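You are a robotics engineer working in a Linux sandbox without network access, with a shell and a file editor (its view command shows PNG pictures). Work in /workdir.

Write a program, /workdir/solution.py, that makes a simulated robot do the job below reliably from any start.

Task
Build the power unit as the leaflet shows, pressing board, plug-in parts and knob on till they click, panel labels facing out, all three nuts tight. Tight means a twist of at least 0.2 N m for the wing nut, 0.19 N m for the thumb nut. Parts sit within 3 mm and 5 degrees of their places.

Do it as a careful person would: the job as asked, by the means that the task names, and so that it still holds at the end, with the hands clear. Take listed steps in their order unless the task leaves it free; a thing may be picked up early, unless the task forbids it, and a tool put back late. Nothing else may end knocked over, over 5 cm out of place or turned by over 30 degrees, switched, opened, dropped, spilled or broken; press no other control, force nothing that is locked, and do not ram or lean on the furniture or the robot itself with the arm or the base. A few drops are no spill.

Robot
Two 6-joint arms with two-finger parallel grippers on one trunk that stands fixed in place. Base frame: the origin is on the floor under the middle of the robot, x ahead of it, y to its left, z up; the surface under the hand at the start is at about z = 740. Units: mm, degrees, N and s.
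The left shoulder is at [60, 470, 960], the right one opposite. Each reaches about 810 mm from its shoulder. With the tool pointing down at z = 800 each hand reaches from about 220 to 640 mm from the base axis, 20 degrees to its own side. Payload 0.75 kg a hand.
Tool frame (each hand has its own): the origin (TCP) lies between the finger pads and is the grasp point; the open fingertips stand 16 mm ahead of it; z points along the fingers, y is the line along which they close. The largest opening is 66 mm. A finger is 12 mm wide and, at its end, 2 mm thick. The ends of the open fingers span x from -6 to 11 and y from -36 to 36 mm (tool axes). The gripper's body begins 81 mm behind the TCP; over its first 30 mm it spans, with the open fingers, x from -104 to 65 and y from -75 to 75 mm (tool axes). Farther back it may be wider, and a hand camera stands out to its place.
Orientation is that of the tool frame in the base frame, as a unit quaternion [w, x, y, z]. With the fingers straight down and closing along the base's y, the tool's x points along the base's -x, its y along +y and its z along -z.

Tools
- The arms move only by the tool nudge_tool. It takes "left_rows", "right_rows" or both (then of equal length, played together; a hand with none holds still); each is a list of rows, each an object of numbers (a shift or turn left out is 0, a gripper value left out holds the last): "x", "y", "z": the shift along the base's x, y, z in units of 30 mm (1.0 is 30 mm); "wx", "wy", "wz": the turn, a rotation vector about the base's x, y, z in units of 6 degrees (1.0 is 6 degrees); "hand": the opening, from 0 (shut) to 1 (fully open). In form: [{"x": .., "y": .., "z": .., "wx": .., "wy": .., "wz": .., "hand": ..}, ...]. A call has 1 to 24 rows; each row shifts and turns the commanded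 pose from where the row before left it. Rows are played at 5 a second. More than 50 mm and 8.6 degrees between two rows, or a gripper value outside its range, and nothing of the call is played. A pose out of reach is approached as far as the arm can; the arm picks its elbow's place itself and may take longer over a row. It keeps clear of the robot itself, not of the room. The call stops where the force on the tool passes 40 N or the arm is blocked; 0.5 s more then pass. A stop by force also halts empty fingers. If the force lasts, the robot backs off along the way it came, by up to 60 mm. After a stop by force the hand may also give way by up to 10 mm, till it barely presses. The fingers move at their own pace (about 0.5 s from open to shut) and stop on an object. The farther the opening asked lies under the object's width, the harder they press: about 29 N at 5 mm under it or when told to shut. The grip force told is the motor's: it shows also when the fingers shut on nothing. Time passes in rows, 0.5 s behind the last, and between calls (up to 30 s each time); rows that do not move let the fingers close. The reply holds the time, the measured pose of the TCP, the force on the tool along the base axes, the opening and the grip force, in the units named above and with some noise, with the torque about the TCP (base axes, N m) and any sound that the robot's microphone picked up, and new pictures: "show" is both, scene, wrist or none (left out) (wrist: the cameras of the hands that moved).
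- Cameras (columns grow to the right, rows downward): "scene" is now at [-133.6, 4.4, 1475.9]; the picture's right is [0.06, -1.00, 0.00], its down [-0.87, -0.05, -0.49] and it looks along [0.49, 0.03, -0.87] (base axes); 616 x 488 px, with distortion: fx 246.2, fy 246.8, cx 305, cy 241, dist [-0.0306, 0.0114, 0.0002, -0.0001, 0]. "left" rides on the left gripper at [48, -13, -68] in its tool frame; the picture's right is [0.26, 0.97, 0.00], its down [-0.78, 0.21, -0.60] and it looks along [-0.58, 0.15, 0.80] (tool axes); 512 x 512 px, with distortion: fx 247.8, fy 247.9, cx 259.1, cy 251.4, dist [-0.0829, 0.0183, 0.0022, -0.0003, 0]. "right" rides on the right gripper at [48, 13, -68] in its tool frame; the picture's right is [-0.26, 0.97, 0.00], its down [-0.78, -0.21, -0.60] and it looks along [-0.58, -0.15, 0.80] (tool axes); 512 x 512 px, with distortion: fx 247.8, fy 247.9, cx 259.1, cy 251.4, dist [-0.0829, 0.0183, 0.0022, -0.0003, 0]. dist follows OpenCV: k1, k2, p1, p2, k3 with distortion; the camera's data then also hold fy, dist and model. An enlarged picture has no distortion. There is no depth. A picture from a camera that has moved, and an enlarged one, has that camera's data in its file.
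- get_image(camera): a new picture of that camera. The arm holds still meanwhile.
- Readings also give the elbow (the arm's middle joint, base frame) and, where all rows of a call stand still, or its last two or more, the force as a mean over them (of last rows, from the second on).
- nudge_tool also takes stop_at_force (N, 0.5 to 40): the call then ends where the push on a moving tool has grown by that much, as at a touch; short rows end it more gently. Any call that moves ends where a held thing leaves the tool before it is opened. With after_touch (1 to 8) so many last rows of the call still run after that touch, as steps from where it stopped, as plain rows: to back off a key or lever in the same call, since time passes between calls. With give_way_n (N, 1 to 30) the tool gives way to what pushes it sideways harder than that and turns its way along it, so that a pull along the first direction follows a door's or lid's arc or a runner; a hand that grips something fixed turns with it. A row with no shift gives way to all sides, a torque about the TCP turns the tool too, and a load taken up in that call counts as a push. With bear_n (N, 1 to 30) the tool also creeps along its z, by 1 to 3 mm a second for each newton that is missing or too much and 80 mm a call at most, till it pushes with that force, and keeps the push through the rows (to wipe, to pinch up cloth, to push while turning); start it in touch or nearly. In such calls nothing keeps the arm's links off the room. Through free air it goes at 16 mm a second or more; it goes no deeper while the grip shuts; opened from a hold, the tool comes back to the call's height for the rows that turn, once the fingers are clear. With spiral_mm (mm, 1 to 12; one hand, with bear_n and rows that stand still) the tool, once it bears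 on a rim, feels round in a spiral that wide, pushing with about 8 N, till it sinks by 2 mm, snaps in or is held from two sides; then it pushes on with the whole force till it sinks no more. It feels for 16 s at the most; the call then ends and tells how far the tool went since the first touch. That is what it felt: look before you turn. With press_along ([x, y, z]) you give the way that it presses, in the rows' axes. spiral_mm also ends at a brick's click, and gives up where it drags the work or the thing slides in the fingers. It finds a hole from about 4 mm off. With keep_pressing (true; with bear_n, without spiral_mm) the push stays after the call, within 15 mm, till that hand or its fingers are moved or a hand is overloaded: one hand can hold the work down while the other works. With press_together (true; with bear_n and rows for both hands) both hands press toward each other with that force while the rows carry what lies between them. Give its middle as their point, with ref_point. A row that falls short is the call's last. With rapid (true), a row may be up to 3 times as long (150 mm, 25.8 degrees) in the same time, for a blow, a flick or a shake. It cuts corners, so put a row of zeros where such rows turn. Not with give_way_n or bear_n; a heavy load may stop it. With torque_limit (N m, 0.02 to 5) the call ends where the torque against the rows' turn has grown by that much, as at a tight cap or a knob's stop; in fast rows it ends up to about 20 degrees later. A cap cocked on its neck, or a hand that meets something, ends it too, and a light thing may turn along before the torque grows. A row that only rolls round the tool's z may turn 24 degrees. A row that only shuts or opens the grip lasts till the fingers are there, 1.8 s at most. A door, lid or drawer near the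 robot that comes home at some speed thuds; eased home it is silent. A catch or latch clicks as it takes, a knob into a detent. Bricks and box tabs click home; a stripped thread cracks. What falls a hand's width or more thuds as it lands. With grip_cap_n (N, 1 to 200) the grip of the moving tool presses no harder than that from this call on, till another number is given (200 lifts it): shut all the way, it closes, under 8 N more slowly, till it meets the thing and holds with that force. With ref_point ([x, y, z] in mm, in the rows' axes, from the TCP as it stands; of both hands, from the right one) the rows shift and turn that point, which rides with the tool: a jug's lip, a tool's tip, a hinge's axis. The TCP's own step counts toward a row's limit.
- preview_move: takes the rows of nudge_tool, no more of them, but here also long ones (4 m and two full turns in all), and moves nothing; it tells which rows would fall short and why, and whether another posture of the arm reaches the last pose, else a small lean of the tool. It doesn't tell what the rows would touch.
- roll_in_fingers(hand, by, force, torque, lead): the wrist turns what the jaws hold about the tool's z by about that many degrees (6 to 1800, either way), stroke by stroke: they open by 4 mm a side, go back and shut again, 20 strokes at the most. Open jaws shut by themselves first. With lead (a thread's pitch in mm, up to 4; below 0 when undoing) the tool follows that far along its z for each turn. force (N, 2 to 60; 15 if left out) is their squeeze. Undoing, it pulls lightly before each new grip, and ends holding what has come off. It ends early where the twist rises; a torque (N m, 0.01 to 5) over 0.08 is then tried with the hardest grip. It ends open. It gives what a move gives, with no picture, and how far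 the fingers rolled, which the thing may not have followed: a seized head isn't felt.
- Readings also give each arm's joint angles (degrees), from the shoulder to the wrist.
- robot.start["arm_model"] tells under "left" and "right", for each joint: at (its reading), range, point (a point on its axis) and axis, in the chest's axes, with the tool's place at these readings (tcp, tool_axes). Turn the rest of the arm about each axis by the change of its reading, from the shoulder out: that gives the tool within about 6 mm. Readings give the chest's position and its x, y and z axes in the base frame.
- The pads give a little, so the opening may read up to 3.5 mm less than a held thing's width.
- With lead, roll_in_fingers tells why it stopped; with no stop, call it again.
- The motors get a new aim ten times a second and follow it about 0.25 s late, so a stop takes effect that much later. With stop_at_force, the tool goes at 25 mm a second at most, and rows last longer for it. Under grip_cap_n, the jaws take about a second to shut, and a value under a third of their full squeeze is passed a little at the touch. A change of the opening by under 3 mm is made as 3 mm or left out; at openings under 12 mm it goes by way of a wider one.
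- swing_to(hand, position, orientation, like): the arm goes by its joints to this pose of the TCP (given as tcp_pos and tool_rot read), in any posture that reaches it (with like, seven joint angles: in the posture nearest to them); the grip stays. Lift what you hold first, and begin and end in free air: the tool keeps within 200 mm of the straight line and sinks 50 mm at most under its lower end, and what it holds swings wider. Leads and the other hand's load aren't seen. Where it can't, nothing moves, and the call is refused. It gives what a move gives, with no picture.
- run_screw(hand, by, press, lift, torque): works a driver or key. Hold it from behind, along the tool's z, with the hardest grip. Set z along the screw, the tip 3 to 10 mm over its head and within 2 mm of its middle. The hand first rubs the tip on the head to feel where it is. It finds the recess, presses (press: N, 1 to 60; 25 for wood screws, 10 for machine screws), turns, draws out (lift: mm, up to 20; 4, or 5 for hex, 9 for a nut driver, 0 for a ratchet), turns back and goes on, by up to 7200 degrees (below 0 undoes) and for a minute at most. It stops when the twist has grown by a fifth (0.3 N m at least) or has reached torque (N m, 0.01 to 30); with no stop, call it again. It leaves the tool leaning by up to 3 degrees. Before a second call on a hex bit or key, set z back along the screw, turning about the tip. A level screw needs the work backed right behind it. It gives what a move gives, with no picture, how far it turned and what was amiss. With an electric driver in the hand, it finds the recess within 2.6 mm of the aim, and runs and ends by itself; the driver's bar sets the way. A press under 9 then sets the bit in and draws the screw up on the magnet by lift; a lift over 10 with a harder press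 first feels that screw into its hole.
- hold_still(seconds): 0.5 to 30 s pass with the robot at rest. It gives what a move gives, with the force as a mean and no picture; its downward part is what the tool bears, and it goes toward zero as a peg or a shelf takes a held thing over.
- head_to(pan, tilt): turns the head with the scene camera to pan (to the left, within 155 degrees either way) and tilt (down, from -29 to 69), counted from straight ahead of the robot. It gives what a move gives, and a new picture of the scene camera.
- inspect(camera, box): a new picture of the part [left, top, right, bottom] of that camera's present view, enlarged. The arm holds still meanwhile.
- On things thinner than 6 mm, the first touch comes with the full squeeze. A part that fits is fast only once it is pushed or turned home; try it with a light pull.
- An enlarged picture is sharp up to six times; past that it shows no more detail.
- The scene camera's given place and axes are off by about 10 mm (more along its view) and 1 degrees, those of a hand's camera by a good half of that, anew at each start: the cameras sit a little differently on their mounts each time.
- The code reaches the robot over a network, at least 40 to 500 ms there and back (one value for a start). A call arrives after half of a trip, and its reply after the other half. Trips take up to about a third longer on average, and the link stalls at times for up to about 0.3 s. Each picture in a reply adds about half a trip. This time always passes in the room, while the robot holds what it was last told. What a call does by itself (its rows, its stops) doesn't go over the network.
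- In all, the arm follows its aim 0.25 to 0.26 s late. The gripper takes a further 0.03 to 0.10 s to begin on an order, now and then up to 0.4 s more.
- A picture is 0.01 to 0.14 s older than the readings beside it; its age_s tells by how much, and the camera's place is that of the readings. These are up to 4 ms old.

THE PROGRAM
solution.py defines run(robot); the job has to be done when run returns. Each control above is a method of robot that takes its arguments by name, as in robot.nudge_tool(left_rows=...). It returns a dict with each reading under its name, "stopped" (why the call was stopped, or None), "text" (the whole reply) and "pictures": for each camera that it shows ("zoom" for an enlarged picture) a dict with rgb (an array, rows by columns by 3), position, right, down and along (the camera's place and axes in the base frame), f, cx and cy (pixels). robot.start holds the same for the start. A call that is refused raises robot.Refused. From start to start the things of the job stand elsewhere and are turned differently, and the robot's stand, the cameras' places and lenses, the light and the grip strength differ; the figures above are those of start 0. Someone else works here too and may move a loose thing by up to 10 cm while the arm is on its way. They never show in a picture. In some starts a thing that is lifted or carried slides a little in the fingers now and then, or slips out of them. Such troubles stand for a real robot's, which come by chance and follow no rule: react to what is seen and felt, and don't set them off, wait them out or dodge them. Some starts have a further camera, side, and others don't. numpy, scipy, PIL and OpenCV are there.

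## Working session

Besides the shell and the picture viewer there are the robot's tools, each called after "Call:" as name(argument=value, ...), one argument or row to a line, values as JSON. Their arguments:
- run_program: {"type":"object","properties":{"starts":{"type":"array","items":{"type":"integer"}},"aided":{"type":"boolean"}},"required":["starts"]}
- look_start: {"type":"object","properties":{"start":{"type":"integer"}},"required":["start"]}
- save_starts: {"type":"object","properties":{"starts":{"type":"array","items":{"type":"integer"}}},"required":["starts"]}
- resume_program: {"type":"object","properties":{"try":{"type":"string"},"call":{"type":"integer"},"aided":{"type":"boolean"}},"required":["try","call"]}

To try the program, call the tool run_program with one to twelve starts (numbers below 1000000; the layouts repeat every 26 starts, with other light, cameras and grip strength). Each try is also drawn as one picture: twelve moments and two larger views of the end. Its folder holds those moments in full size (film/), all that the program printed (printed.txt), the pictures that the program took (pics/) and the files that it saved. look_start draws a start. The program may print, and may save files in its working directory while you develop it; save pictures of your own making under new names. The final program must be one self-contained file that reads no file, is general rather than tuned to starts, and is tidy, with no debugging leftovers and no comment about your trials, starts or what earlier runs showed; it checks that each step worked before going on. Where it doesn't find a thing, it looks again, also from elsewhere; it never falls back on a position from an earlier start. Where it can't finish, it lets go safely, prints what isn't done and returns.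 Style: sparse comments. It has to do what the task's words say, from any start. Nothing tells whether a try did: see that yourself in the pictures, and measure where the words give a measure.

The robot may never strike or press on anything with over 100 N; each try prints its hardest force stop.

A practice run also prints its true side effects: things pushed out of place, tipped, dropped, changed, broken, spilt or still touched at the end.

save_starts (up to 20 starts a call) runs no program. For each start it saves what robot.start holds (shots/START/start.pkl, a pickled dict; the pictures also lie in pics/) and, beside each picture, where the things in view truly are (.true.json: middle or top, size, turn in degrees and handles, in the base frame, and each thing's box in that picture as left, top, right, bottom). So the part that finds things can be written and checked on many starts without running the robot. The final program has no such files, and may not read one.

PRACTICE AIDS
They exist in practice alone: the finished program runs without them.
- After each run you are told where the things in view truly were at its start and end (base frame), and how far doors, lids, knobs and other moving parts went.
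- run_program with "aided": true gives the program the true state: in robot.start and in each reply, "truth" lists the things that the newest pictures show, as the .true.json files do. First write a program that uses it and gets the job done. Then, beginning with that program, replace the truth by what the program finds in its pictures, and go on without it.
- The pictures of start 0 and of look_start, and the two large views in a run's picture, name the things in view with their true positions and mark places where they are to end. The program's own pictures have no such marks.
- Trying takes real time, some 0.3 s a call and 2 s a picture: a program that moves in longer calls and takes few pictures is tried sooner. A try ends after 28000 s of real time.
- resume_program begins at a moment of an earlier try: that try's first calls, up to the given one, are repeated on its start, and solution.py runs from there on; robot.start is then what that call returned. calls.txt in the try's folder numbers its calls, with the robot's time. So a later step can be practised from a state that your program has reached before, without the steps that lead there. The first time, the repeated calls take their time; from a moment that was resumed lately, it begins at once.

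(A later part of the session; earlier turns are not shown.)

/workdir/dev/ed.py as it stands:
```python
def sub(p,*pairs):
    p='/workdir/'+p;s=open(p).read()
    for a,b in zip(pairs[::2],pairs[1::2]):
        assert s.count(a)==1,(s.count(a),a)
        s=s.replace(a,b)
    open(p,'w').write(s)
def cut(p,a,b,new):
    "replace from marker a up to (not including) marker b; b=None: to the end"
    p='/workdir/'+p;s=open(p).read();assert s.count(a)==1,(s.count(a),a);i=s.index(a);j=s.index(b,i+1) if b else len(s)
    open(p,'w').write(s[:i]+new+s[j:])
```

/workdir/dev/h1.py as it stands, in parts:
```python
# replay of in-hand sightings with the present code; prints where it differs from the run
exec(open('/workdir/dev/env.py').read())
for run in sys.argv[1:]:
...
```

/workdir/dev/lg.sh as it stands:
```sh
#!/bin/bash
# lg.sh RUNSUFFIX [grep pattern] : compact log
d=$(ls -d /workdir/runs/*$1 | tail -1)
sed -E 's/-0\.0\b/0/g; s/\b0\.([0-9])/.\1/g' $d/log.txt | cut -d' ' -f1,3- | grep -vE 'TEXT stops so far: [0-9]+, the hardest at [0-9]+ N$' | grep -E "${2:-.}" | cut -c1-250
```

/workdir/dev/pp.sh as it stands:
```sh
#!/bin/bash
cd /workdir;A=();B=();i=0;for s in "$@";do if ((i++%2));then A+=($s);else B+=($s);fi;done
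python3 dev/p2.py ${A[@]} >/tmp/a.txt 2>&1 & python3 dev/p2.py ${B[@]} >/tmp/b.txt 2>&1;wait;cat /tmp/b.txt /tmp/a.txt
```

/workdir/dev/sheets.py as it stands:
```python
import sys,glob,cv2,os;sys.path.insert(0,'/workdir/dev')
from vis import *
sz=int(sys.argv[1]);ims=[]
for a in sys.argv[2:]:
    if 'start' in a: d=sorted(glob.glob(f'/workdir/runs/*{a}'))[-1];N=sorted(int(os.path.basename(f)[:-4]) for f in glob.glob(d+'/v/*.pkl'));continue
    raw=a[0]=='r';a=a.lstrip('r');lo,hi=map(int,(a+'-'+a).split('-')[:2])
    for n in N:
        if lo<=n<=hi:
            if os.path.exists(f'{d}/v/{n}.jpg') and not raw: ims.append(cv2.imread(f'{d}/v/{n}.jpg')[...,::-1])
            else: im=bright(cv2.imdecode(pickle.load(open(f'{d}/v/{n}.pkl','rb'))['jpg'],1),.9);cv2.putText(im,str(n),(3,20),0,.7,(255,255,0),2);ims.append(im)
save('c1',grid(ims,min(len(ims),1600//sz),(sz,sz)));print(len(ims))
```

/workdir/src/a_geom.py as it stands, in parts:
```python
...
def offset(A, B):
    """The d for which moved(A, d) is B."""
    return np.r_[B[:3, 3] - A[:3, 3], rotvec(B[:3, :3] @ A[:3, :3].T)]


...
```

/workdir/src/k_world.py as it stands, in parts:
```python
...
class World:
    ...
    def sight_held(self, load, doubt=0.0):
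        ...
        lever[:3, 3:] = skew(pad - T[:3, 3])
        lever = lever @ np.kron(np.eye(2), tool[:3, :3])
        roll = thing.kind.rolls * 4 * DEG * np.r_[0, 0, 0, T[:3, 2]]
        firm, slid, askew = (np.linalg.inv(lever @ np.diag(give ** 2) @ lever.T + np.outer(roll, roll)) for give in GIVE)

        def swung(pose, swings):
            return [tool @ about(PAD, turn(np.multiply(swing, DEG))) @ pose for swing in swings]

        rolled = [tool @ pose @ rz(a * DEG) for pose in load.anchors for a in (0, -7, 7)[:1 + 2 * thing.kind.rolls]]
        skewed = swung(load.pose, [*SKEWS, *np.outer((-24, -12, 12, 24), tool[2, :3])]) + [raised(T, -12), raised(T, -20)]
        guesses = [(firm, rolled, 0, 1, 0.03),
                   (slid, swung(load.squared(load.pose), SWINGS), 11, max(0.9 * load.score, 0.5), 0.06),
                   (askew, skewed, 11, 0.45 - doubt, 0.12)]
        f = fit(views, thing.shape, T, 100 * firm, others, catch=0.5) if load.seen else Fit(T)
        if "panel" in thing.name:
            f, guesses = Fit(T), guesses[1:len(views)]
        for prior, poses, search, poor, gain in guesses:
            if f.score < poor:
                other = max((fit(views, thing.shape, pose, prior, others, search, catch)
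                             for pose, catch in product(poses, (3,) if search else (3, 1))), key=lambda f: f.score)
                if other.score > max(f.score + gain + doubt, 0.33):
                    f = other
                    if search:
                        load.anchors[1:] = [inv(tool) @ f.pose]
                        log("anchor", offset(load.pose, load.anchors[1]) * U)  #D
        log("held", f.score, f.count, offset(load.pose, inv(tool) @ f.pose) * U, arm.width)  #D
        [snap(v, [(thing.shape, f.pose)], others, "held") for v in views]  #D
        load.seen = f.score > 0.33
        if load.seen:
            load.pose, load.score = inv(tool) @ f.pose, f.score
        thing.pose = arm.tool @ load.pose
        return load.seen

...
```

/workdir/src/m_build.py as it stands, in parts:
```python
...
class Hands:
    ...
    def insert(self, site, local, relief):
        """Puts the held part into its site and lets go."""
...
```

View /workdir/pics/c1.png

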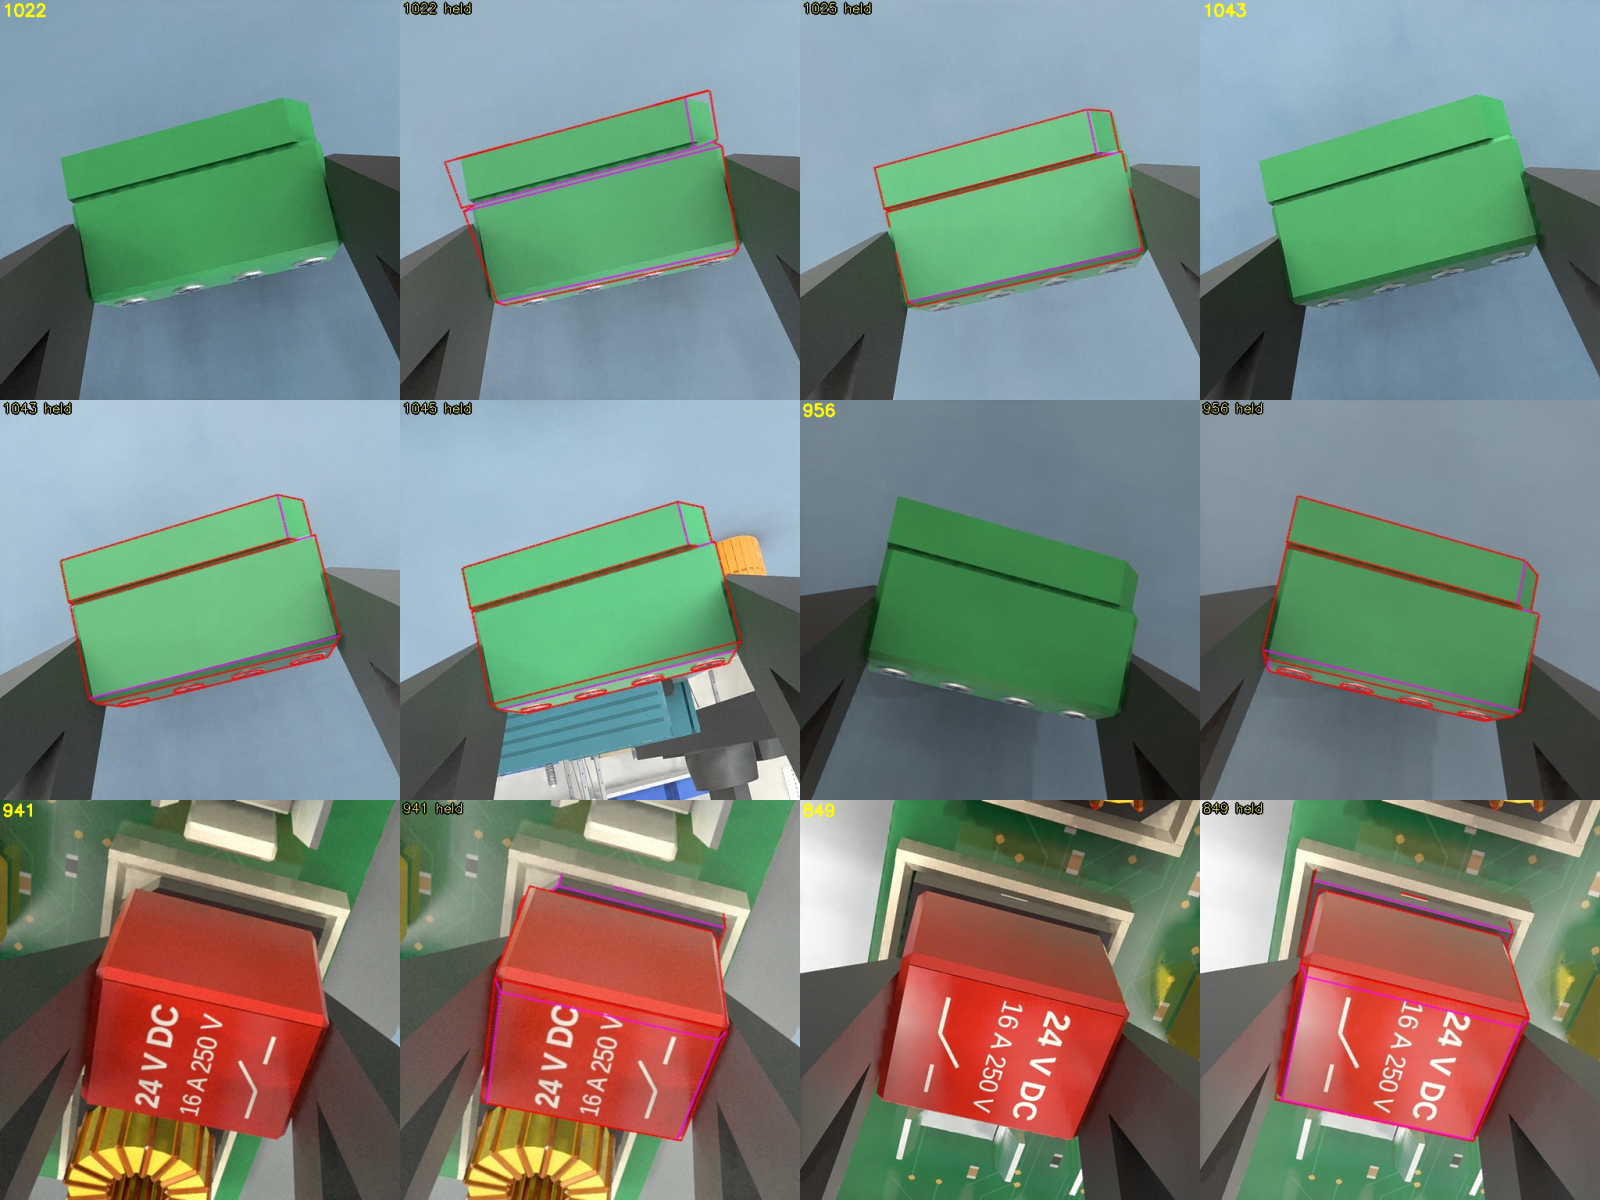

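```bash
cd /workdir && cat > /tmp/e2.py <<'EOT'
import sys;sys.path.insert(0,'/workdir/dev')
from ed import *
W='src/k_world.py'
sub(W,'''        rolled = [tool @ pose''','''        def merit(f):
            return f.score - min(0.3 * min(norm(offset(tool @ pose, f.pose)[3:]) for pose in load.anchors), 0.12)

        rolled = [tool @ pose''','''(3,) if search else (3, 1))), key=lambda f: f.score)
                if other.score > max(f.score + gain + doubt, 0.33):''','''(3,) if search else (3, 1))), key=merit)
                if merit(other) > max(merit(f) + gain + doubt, 0.3):''','load.seen = f.score > 0.33','load.seen = f.score > 0.3')
EOT
python3 /tmp/e2.py; (python3 dev/h1.py 043_start39 043_start40 042_start13 > /tmp/a.txt 2>&1 & python3 dev/h1.py 043_start35 043_start41 042_start123 > /tmp/b.txt 2>&1; wait; cat /tmp/a.txt /tmp/b.txt | grep -v ' fan ' | sed -E 's/ +/ /g; s/-0\. /0 /g; s/0\. /0 /g'); ls dev/W*.pkl | tr -d 'dev/W.pkl' | tr '\n' ' ';  dev/pp.sh $(ls dev/W*.pkl | tr -d 'dev/W.pkl') | sed -E 's/ (sea|tra|dis|cho|cap|hea|rel|ter|fan|kno):[LR0-9>~]*( |$)/ /g; s/ (sea|tra|dis|cho|cap|hea|rel|ter|fan|kno):[LR0-9>~]*( |$)/ /g; s/ (sea|tra|dis|cho|cap|hea|rel|ter|fan|kno):[LR0-9>~]*( |$)/ /g'
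```

```text
39 1108 fuse held 0.82 0.82 True [0 -2.1 0.3 15.7 0.6 7.2] from first [ -6.3 0 -3.8 -0.1 -44.6 0.6]
39 1112 fuse put 0.77 0.76 True [0 -2.1 0.2 15.7 0.4 7.2] from first [ -6.3 0 -3.8 -0.1 -44.6 0.6]
39 1382 terminal block unit 0.51 0.41 True [ 0.5 -0.2 -1.3 0 -1. 0 ] from first [ 0.6 -0.1 0.5 0.1 -0.7 -0.2]
043_start39 110 13
40 784 relay unit 0.57 0.48 True [-0.2 0 -1.1 -1. -3.7 0.1] from first [ 0.3 0.1 0.1 -0.5 0 0 ]
043_start40 113 12
13 1073 fuse push 0.89 0.92 True [-0.1 -0.1 -3.3 0.1 11.4 0.6] from first [ 1. 0 0.3 0.2 0.2 0.6]
13 1532 knob push 0.44 0.58 True [ 5.7 -0.4 16.9 0.8 0.4 0.2] from first [ 5.7 -0.4 17. 0.8 0.1 0.2]
13 1534 knob push 0.45 0.57 True [ 5.6 -0.4 16.9 0.8 0 0.2] from first [ 5.5 -0.4 17.1 0.8 -0.1 0.2]
13 1536 knob push 0.49 0.58 True [ 5.3 -0.3 17.3 0.7 -0.9 0.3] from first [ 4.7 -0.3 17. 0.7 -0.3 0.2]
042_start13 124 16
35 1022 terminal block grip 0.59 0.48 True [ -4.4 0.2 4.6 -0.8 -26.2 0 ] from first [ 0.6 -0.1 0.1 0.1 0.3 -0.8]
35 1025 terminal block put 0.70 0.54 True [-0.8 0.3 -1.1 -1. -8.5 0 ] from first [ 0.6 -0.1 0.3 0.2 0.4 -0.8]
043_start35 117 21
41 814 relay put 0.51 0.68 True [-0.3 0.1 -0.4 0.5 -2. 0 ] from first [-0.4 0.1 -0.2 0.3 -2.8 -0.2]
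41 1218 knob put 0.52 0.43 True [ 0.3 -0.1 0.1 -0.5 4. 0 ] from first [ 0.4 0.1 0.1 0.1 0.4 0 ]
043_start41 115 10
23 766 relay grip 0.64 0.53 True [ 0 0 -0.7 -0.1 -3.2 0 ] from first [-0.6 -0.2 0 0.2 -0.3 -0.4]
23 768 relay put 0.66 0.64 True [ 0 0 -0.7 0.1 -3.2 0.1] from first [-0.6 -0.2 0 0.2 -0.3 -0.4]
23 772 relay unit 0.62 0.61 True [ 0.2 0.1 -1.1 0 -0.5 0.1] from first [-0.6 -0.2 0 0.2 -0.3 -0.4]
23 780 relay push 0.59 0.57 True [ 0.2 0.1 -1.1 0 -0.6 0 ] from first [-0.6 -0.2 0 0.2 -0.2 -0.4]
23 782 relay push 0.60 0.58 True [ 0.2 0.1 -1.1 0 -0.5 0 ] from first [-0.6 -0.2 0 0.2 -0.2 -0.4]
23 1028 terminal block put 0.51 0.39 True [ -2.9 -0.1 2. 0.2 -15.5 -0.2] from first [ 0.1 0.3 0.3 -0.2 0 0.6]
042_start123 89 8
0 1 10 11 12 13 14 15 16 17 18 19 2 20 21 22 23 24 3 4 5 6 7 8 9 0 5  boa:~L2>2 win:R>L> cap:L>L4>5L>(4.1) cap:~R4>5L>(4.0) fus:L> fus:L> ter:L>L4>5L>(4.0) fro:L> rea:L> lid:L> kno:R5>5L>(3.7) thu:L> thu:L> moved 0 0
10 6  boa:{tranL>}{discR>}R1>1L> win:R3>3L> cap:R3>3R4>5L>(7.1) cap:R>R4>5L>(4.0) fus:R>L1>1 fus:R>L> ter:L2>2L4>5L>(4.5) fro:L> rea:[l0 -110,0]L> lid:L> thu:R>L> thu:[l10 -25,43]R>L> moved 95 27
12 5  boa:R2>2L1>1 win:L> cap:R>L4>5L>(4.0) cap:~R4>5L>(3.9) rel:~~R4>5L>(4.8) fus:L> fus:L> ter:L1>1R4>5L>(4.4) fro:L> rea:L> lid:L> thu:[l10 -35,20]R1>1L> thu:R>L> moved 35 6
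14 5  boa:L3>3 win:R>L> cap:R>R4>5L>(4.1) rel:R>R4>5L>(4.2) fus:L> fus:L> ter:L3>3L5>4L>(5.0) fro:L> rea:L> lid:L> thu:L> thu:L1>1 moved 0 0
16 6  boa:{tranL>}{capaL>}{termR>}{discL>}R1>1L1>1 win:R>L> cap:L>L4>5L>(4.4) cap:R4>5L1>1(3.8) hea:[r20 -140,0]R2>2R1>1 fus:R1>1 fus:R1>1 fro:L> rea:[l0 -130,75]L> lid:L> thu:R>L> thu:R1>1 moved 126 3
18 5  boa:L2>2 win:R>L> hea:~L4>4L>(3.8) rel:R>R4>5L>(4.1) fus:L> fus:~L2>2L> fro:L> rea:L> lid:L> thu:L> thu:R1>1L> moved 0 0
2 5  boa:~L3>3 win:R>L> cap:R>R4>5L1>1(4.5) rel:R3>3R4>5L>(5.5) fus:L> fus:L> ter:L>L4>5L>(3.9) fro:L> rea:[l0 -110,0]L> lid:L> thu:L> thu:[l10 -87,-23]R>L> moved 89 5
21 35  boa:{thumR>}{heatR>}{wingR>}R4>4L2>2(4.4) win:R>L> cap:L>L4>5L>(4.1) cap:[l0 -110,0]L3>3R4>5L>(5.6) rel:R4>5L>(3.6) fus:L> fus:L> fro:L> rea:L> lid:L> thu:L1>1 thu:R>L> moved 54 -27
23 5  boa:R1>1L4>4L1>1(4.8) win:[l20 -97,26]L1>1 cap:R3>3R4>5L>(5.1) rel:R>L5>4L>(4.3) fus:R>L> fus:R>L> ter:R1>1R4>5L>(4.4) fro:L> rea:L> lid:L> thu:R>L> thu:R2>2 moved 95 9
3 5  boa:R3>3 win:R>L> cap:R>L4>5L>(4.1) cap:R1>1R4>5L1>1(4.9) hea:[r10 -87,23]R1>1 fus:R1>1 fus:R1>1 ter:R>R5>4L>(4.2) fro:L> rea:[l0 -120,0]L> lid:L> thu:R>L> thu:R> moved 93 7
5 6  boa:{tranL>}{relaL>}R3>3L1>1 win:[l40 -116,31]R>L> cap:R>R4>5L>(4.2) rel:L>L4>5L1>1(4.5) fus:R>L> fus:{termL>}[l0 -97,26]R>L> ter:L>L4>5L>(4.1) fro:[l0 -78,-45]L> rea:L> lid:L> thu:[l0 26,97]R>L> thu:R>L> moved 157 3
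7 5  boa:R3>3L2>2(3.6) win:R1>1L> cap:L>L4>5L>(4.1) fus:L> fus:L> ter:~L2>2L4>5L>(5.3) fro:L> rea:L> lid:L> thu:R>L> thu:R>L> moved 0 0
9 5  boa:R4>4(3.7) win:[l0 -164,44]R>L> cho:~R5>5L>(4.7) cap:R>R4>5L>(4.2) hea:~R4>4L1>1(4.2) rel:R1>1R4>5L>(4.2) fus:[l0 50,87]R>L> fus:R>L> fro:L> rea:L> lid:L> thu:L1>1 thu:R>L1>1 moved 155 15
1 5  boa:R>R3>3 win:L> cap:L1>1L4>5L>(4.5) cap:L1>1L4>5L>(4.2) rel:R1>1R4>5L>(4.2) fus:[r10 -70,0]R1>1 fus:R1>1 ter:~~L5>4L>(4.7) fro:L> rea:[l0 -100,0]L> lid:L> thu:R>L> thu:R2>2 moved 79 8
11 5  boa:R>L4>4(5.1) win:L> cap:~R4>5L>(4.3) fus:[l20 -35,61]L> fus:L> ter:L1>1L4>5L>(4.1) fro:L> rea:[l0 -80,0]L> lid:L> thu:L1>1 thu:R>L> moved 77 11
13 6  boa:{tranL>}{discL>}R4>4L2>2(4.9) win:[l10 -180,0]R1>1L> cap:R>R4>5L>(4.1) cap:R>R4>5L>(4.2) rel:R>R4>5L>(4.1) fus:[l30 -126,-34]R>L> fus:R>L> ter:R>R4>5L>(4.3) fro:L> rea:L> lid:L> thu:R2>2L> thu:[l10 18,68]R>L> moved 166 18
15 5  boa:R3>3L3>3(4.4) win:L> rel:R>R4>5L>(4.1) fus:L> fus:L> fro:L> rea:[l0 -150,0]L> lid:L> thu:L> thu:L2>2 moved 89 34
17 8  boa:[l20 -145,39]R3>3 win:R>L> cap:~~L5>5L4>5L>(9.0) fus:R>L> fus:R>L> fro:L> rea:[l0 -49,49]L> lid:L> thu:R>L> thu:R1>1 moved 94 -20
19 5  boa:R1>1L2>2 win:R>L> rel:R>R4>5L>(4.1) fus:L1>1 fus:L> ter:R>R4>5L>(3.9) fro:L> rea:[l10 -106,28]L> lid:L> thu:L> thu:R1>1 moved 49 -28
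20 6  boa:R3>3 win:R1>1L> cap:R4>5L1>1(3.9) cap:[r20 -97,26]R5>4L1>1(3.6) hea:{termR>}[l0 -18,-68]R1>1 rel:R5>4R>(3.8) fus:R> fus:R> fro:L> rea:[l0 -180,0]L> lid:L> thu:R>L> thu:R> moved 147 22
22 5  boa:R1>1L5>5L1>1(6.2) win:R>L> cap:R>R4>5L>(4.2) cap:~R4>5L>(4.0) rel:R1>1R4>5L>(4.3) fus:L1>1 fus:L> ter:L1>1L4>5L>(4.1) fro:L> rea:[l0 -70,0]L> lid:L> thu:L1>1 thu:[l10 -70,0]R>L> moved 65 0
24 17  boa:{tranL>}[l0 -106,28]R3>3 win:R>L> rel:R>R4>5L>(4.4) fus:R>L> fus:R>L1>1 ter:R>R4>5R1>1(4.5) fro:L> rea:L> lid:L> thu:R1>1 thu:[l10 -10,39]R>L> moved 117 1
4 6  boa:{tranL>}{discR>}R>L> win:R2>2L> cap:~R4>4R4>5L>(8.7) cap:R2>2R4>5L>(4.7) fus:[r20 -120,0]R1>1 fus:R1>1 fro:L> rea:[l0 -68,18]L> lid:L> thu:R>L> thu:R> moved 85 -12
6 5  boa:~R4>4L3>3(6.7) win:R>L> cap:L2>2R4>5L>(4.5) hea:~~L3>3L>(4.4) rel:~R4>5L>(4.1) fus:L> fus:L> ter:R>R4>5L>(4.0) fro:L> rea:L> lid:L> thu:L> thu:R1>1L> moved 0 0
8 5  boa:L2>2 win:L1>1 cap:L>L4>5L>(4.0) cap:L>R4>5L>(4.0) hea:R5>5L>(3.7) rel:R>R4>5L>(4.1) fus:L> fus:L> fro:L> rea:L> lid:L> thu:L> thu:R>L> moved 0 0
```

```bash
cd /workdir && python3 dev/sheets.py 400 042_start13 r1532 1532 043_start41 r1218 1218 043_start35 r1287 1287 043_start38 r1585 1585;  dev/lg.sh 042_start13 'held|anchor|push|sunk|knob' | awk '$1>=1480 && $1<=1540' | cut -c1-100
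```

```text
8
1484 sunk [.3 1.1 .4 .6 -.9 .0]
1485 push 8 [.3 1.0 .3 .6 -.9 .4] [3.0 6.2 11.8]
1486 anchor [.4 .1 -.5 .0 2.3 0]
1486 held .53 484 [.4 .1 -.5 .0 2.3 0] 22.90
1487 push 14 [-.7 -.2 .3 -1.6 .5 .6] [3.9 7.6 15.2]
1488 held .53 483 [0 .0 0 .0 -.1 0] 22.90
1489 push 20 [-1.7 -1.7 -.3 -1.8 .8 .9] [2.0 2.8 20.1]
1490 held .51 484 [-.6 0 -.2 .0 -.4 0] 22.90
1493 == aside knob
1495 anchor [-8.0 .1 -7.5 -.1 -1.1 .0]
1495 held .53 399 [-8.0 .1 -7.5 -.1 -1.1 .0] 22.30
1504 == pick knob 1.03 right 24 20.02
1506 sight knob .58 .92 398 [1.8 1.0 .9 .0 .0 2.5]
1513 held .54 488 [.2 .0 0 -.1 1.3 .0] 22.70
1515 held .50 487 [-.2 .0 .2 .1 -1.4 0] 22.70
1519 held .51 488 [.0 0 0 .0 0 0] 22.70
1530 sunk [.4 1.3 2.6 .2 .1 .1]
1531 push 8 [.4 1.3 2.3 .2 .1 .2] [3.7 6.7 11.7]
1532 held .44 488 [0 .0 0 -.1 -.2 .0] 22.70
1533 push 14 [-.2 .4 1.9 .1 .1 .2] [-1.3 -2.0 15.3]
1534 held .45 488 [-.1 .0 0 0 .2 .0] 22.70
1535 push 20 [-.8 -1.0 1.1 -.6 .5 .2] [5.5 9.3 19.9]
1536 held .49 486 [-.5 -.1 -.4 .0 .6 0] 22.70
1537 push 26 [-5.5 -5.5 -8.6 -2.7 2.1 -.1] [4.7 9.2 23.2]
```

View /workdir/pics/c1.png

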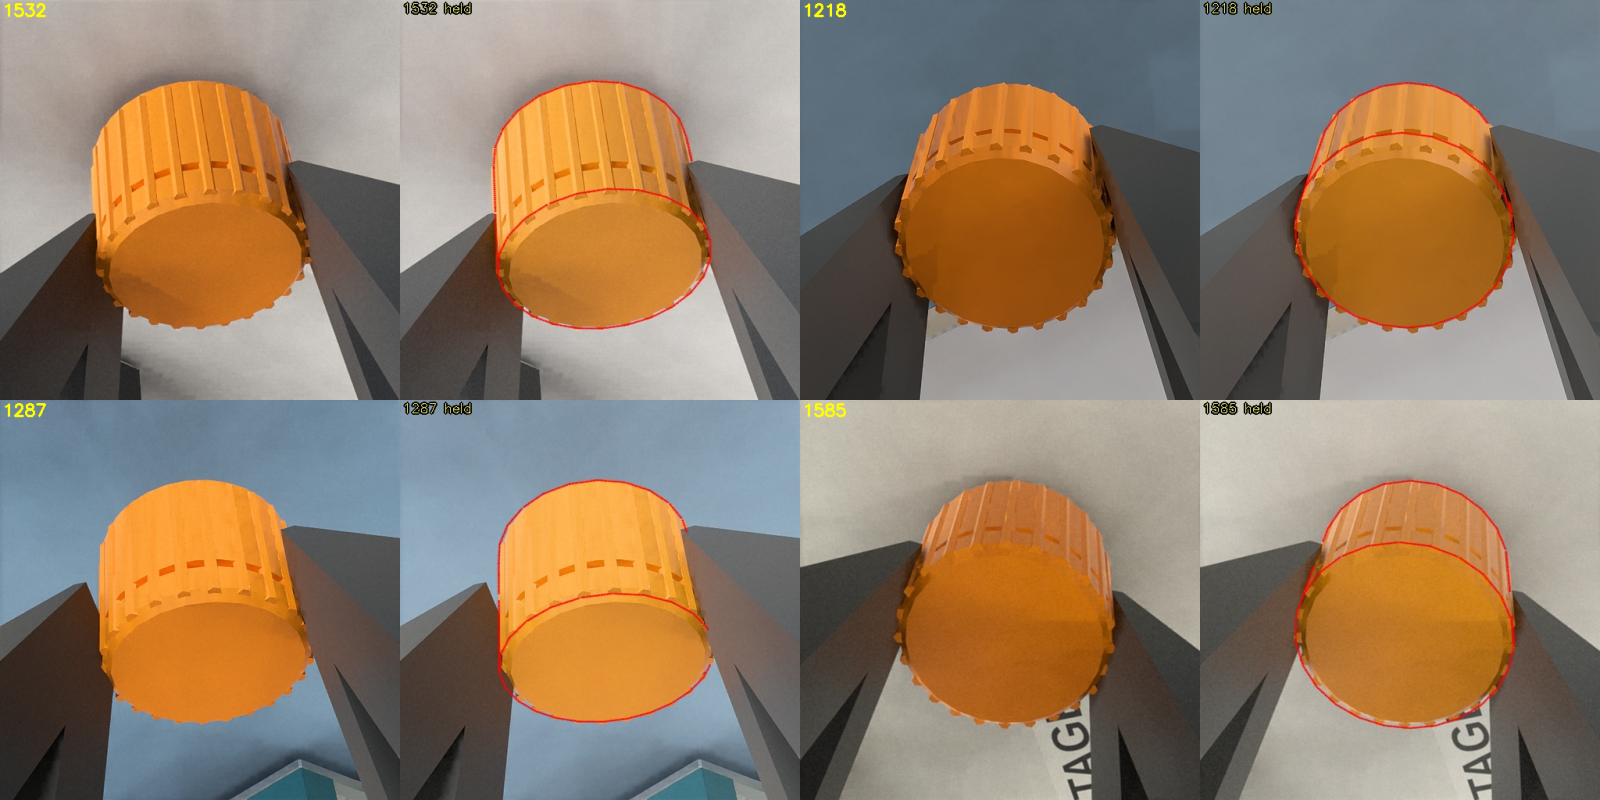

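```bash
cd /workdir && sed -n 1,75p src/b_shape.py; sed -n 28,51p dev/env.py | cut -c1-240
```

```text
# ---------------------------------------------------------------- shapes made of convex solids

PALETTE = dict(
    bench=(110, 140, 170), black=(42, 42, 44), white=(205, 203, 195), metal=(170, 170, 170),
    grey=(122, 124, 124), teal=(45, 110, 125), pcb=(40, 100, 50), cream=(200, 190, 165),
    pink=(210, 125, 145), yellow=(203, 170, 48), copper=(146, 77, 32), navy=(42, 55, 117),
    red=(208, 55, 47), green=(58, 152, 88), orange=(226, 126, 40), brass=(161, 136, 60),
    ink=(65, 65, 65), finger=(40, 40, 40))
COLOUR = {name: i for i, name in enumerate(PALETTE)}
OPPONENT = np.array([[0.4, 0.4, 0.2], [1.3, -1.3, 0], [0.65, 0.65, -1.3]], np.float32) / 255
LOOKS = np.array(list(PALETTE.values()), np.float32) @ OPPONENT.T


class Solid:
    """A convex solid between two polygons. Only its edges named in `use` are looked for:
    b(ottom), t(op), s(ide)."""

    def __init__(self, bottom, top, colour, use="bts"):
        self.bottom, self.top = np.array(bottom, float), np.array(top, float)
        self.colour, self.use = colour, use

    def at(self, T):
        return Solid(apply(T, self.bottom), apply(T, self.top), self.colour, self.use)


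def prism(outline, z0, z1, colour, use="bts", top=None):
    low, high = np.array(outline, float), np.array(outline if top is None else top, float)
    return Solid(np.c_[low, np.full(len(low), z0)], np.c_[high, np.full(len(low), z1)], colour, use)


def rect(w, d, x=0.0, y=0.0):
    return np.array([(-w, -d), (w, -d), (w, d), (-w, d)]) / 2 + (x, y)


def circle(r, x=0.0, y=0.0):
    n = 32 if r > 17 else 24 if r > 5.2 else 14
    a = np.arange(n) * 2 * np.pi / n
    return np.c_[np.cos(a), np.sin(a)] * r * (1 + 3.3 / n ** 2) + (x, y)


def keyed(w, d, cut):
    a, b = w / 2, d / 2
    return [(-a, -b), (a, -b), (a, b - cut), (a - cut, b), (-a, b)]


def blunted(w, d, cut):
    a, b = w / 2, d / 2
    half = np.array([(cut - a, -b), (a - cut, -b), (a, cut - b), (a, b - cut)])
    return np.vstack([half, -half])


def block(x0, x1, y0, y1, z0, z1, colour, use="bts"):
    return prism([(x0, y0), (x1, y0), (x1, y1), (x0, y1)], z0, z1, colour, use)


class Shape:
    def __init__(self, solids):
        self.solids = solids
        planes, first, colours, edges, balls = [], [], [], [], []
        for s in solids:
            lo, hi, n, k = s.bottom, s.top, len(s.bottom), len(colours)
            lo2, hi2 = np.roll(lo, -1, 0), np.roll(hi, -1, 0)
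            normals = unit(np.vstack([np.cross(hi2 - lo, hi - lo2),
                                      np.cross(lo, lo2).sum(0), np.cross(hi, hi2).sum(0)]))
            through = np.vstack([(lo + lo2 + hi + hi2) / 4, lo.mean(0), hi.mean(0)])
            middle = through[-2:].mean(0)
            normals *= np.sign(((through - middle) * normals).sum(1))[:, None]
            planes.append(np.c_[normals, -(normals * through).sum(1)])
            first.append(k)
            colours += [COLOUR[s.colour]] * (n + 2)
            balls.append(np.r_[middle, norm(np.vstack([lo, hi]) - middle, axis=1).max()])
            for i in range(n):
                if "b" in s.use:
def tune(make,P,free,views,poses,priors=None,others=None,it=(4,3,2.5,2.5),sig=1.5):
    """fit shape parameters and one pose per view"""
    P=dict(P);poses=list(poses);p0=list(poses);P0=dict(P)
    for width in it:
        sh=make(P);alt=[make({**P,k:P[k]+.01}) for k in free];n=len(free);N=n+6*len(views)
        H=np.zeros((N,N));g=np.zeros(N);sc=[]
        H[:n,:n]=np.eye(n)/sig**2;g[:n]=[(P0[k]-P[k])/sig**2 for k in free]
        for i,(v,T) in enumerate(zip(views,poses)):
            o=Outline(v,sh,T,others[i] if others else getattr(v,'hand',()),2500);s=slice(n+6*i,n+6*i+6)
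            pr=spread(30,30,10,10) if priors is None else priors
            H[s,s]+=pr;g[s]+=pr@offset(T,p0[i])
            if len(o)<10: continue
            e,st,J=o.match(T,int(width+1),1,.7*width);A=np.zeros((len(e),N));A[:,s]=J
            for j,a in enumerate(alt):
                dp=((a.a-sh.a)[o.edge]*(1-o.along[:,None])+(a.b-sh.b)[o.edge]*o.along[:,None])/.01
                A[:,j]=((dp@T[:3,:3].T)*J[:,:3]).sum(1)
            w=o.weight*st/(1+(e/(.5*width))**2)**2*.3
            H+=(A*w[:,None]).T@A;g+=A.T@(w*e);sc.append(o.weight@(st/(1+(e/1.5)**4))/o.weight.sum())
        d=np.linalg.solve(H,g)
        for j,k in enumerate(free): P[k]+=d[j]
        poses=[moved(T,d[n+6*i:n+6*i+6]) for i,T in enumerate(poses)]
    sd=np.sqrt(np.diag(np.linalg.inv(H)))
    print('scores',np.array(sc));print(', '.join(f'{k}={P[k]:.2f}'+('?' if sd[j]>.3 else '') for j,k in enumerate(free)))
    return P,poses
```

```bash
cd /workdir && ls && wc -l src/*.py && ls runs | tail -15
```

```text
bak
dev
pics
runs
shots
solution.py
src
start0
   101 src/a_geom.py
   127 src/b_shape.py
   164 src/c_parts.py
   218 src/d_vision.py
   110 src/e_arm.py
   284 src/f_motion.py
   101 src/g_calibrate.py
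   264 src/h_find.py
   204 src/i_things.py
   162 src/j_plan.py
   460 src/k_world.py
   256 src/m_build.py
   171 src/n_job.py
  2622 total
042_start3
042_start5
042_start9
043_start35
043_start38
043_start39
043_start40
043_start41
043_start43
043_start44
043_start45
043_start46
043_start47
043_start48
043_start49
```

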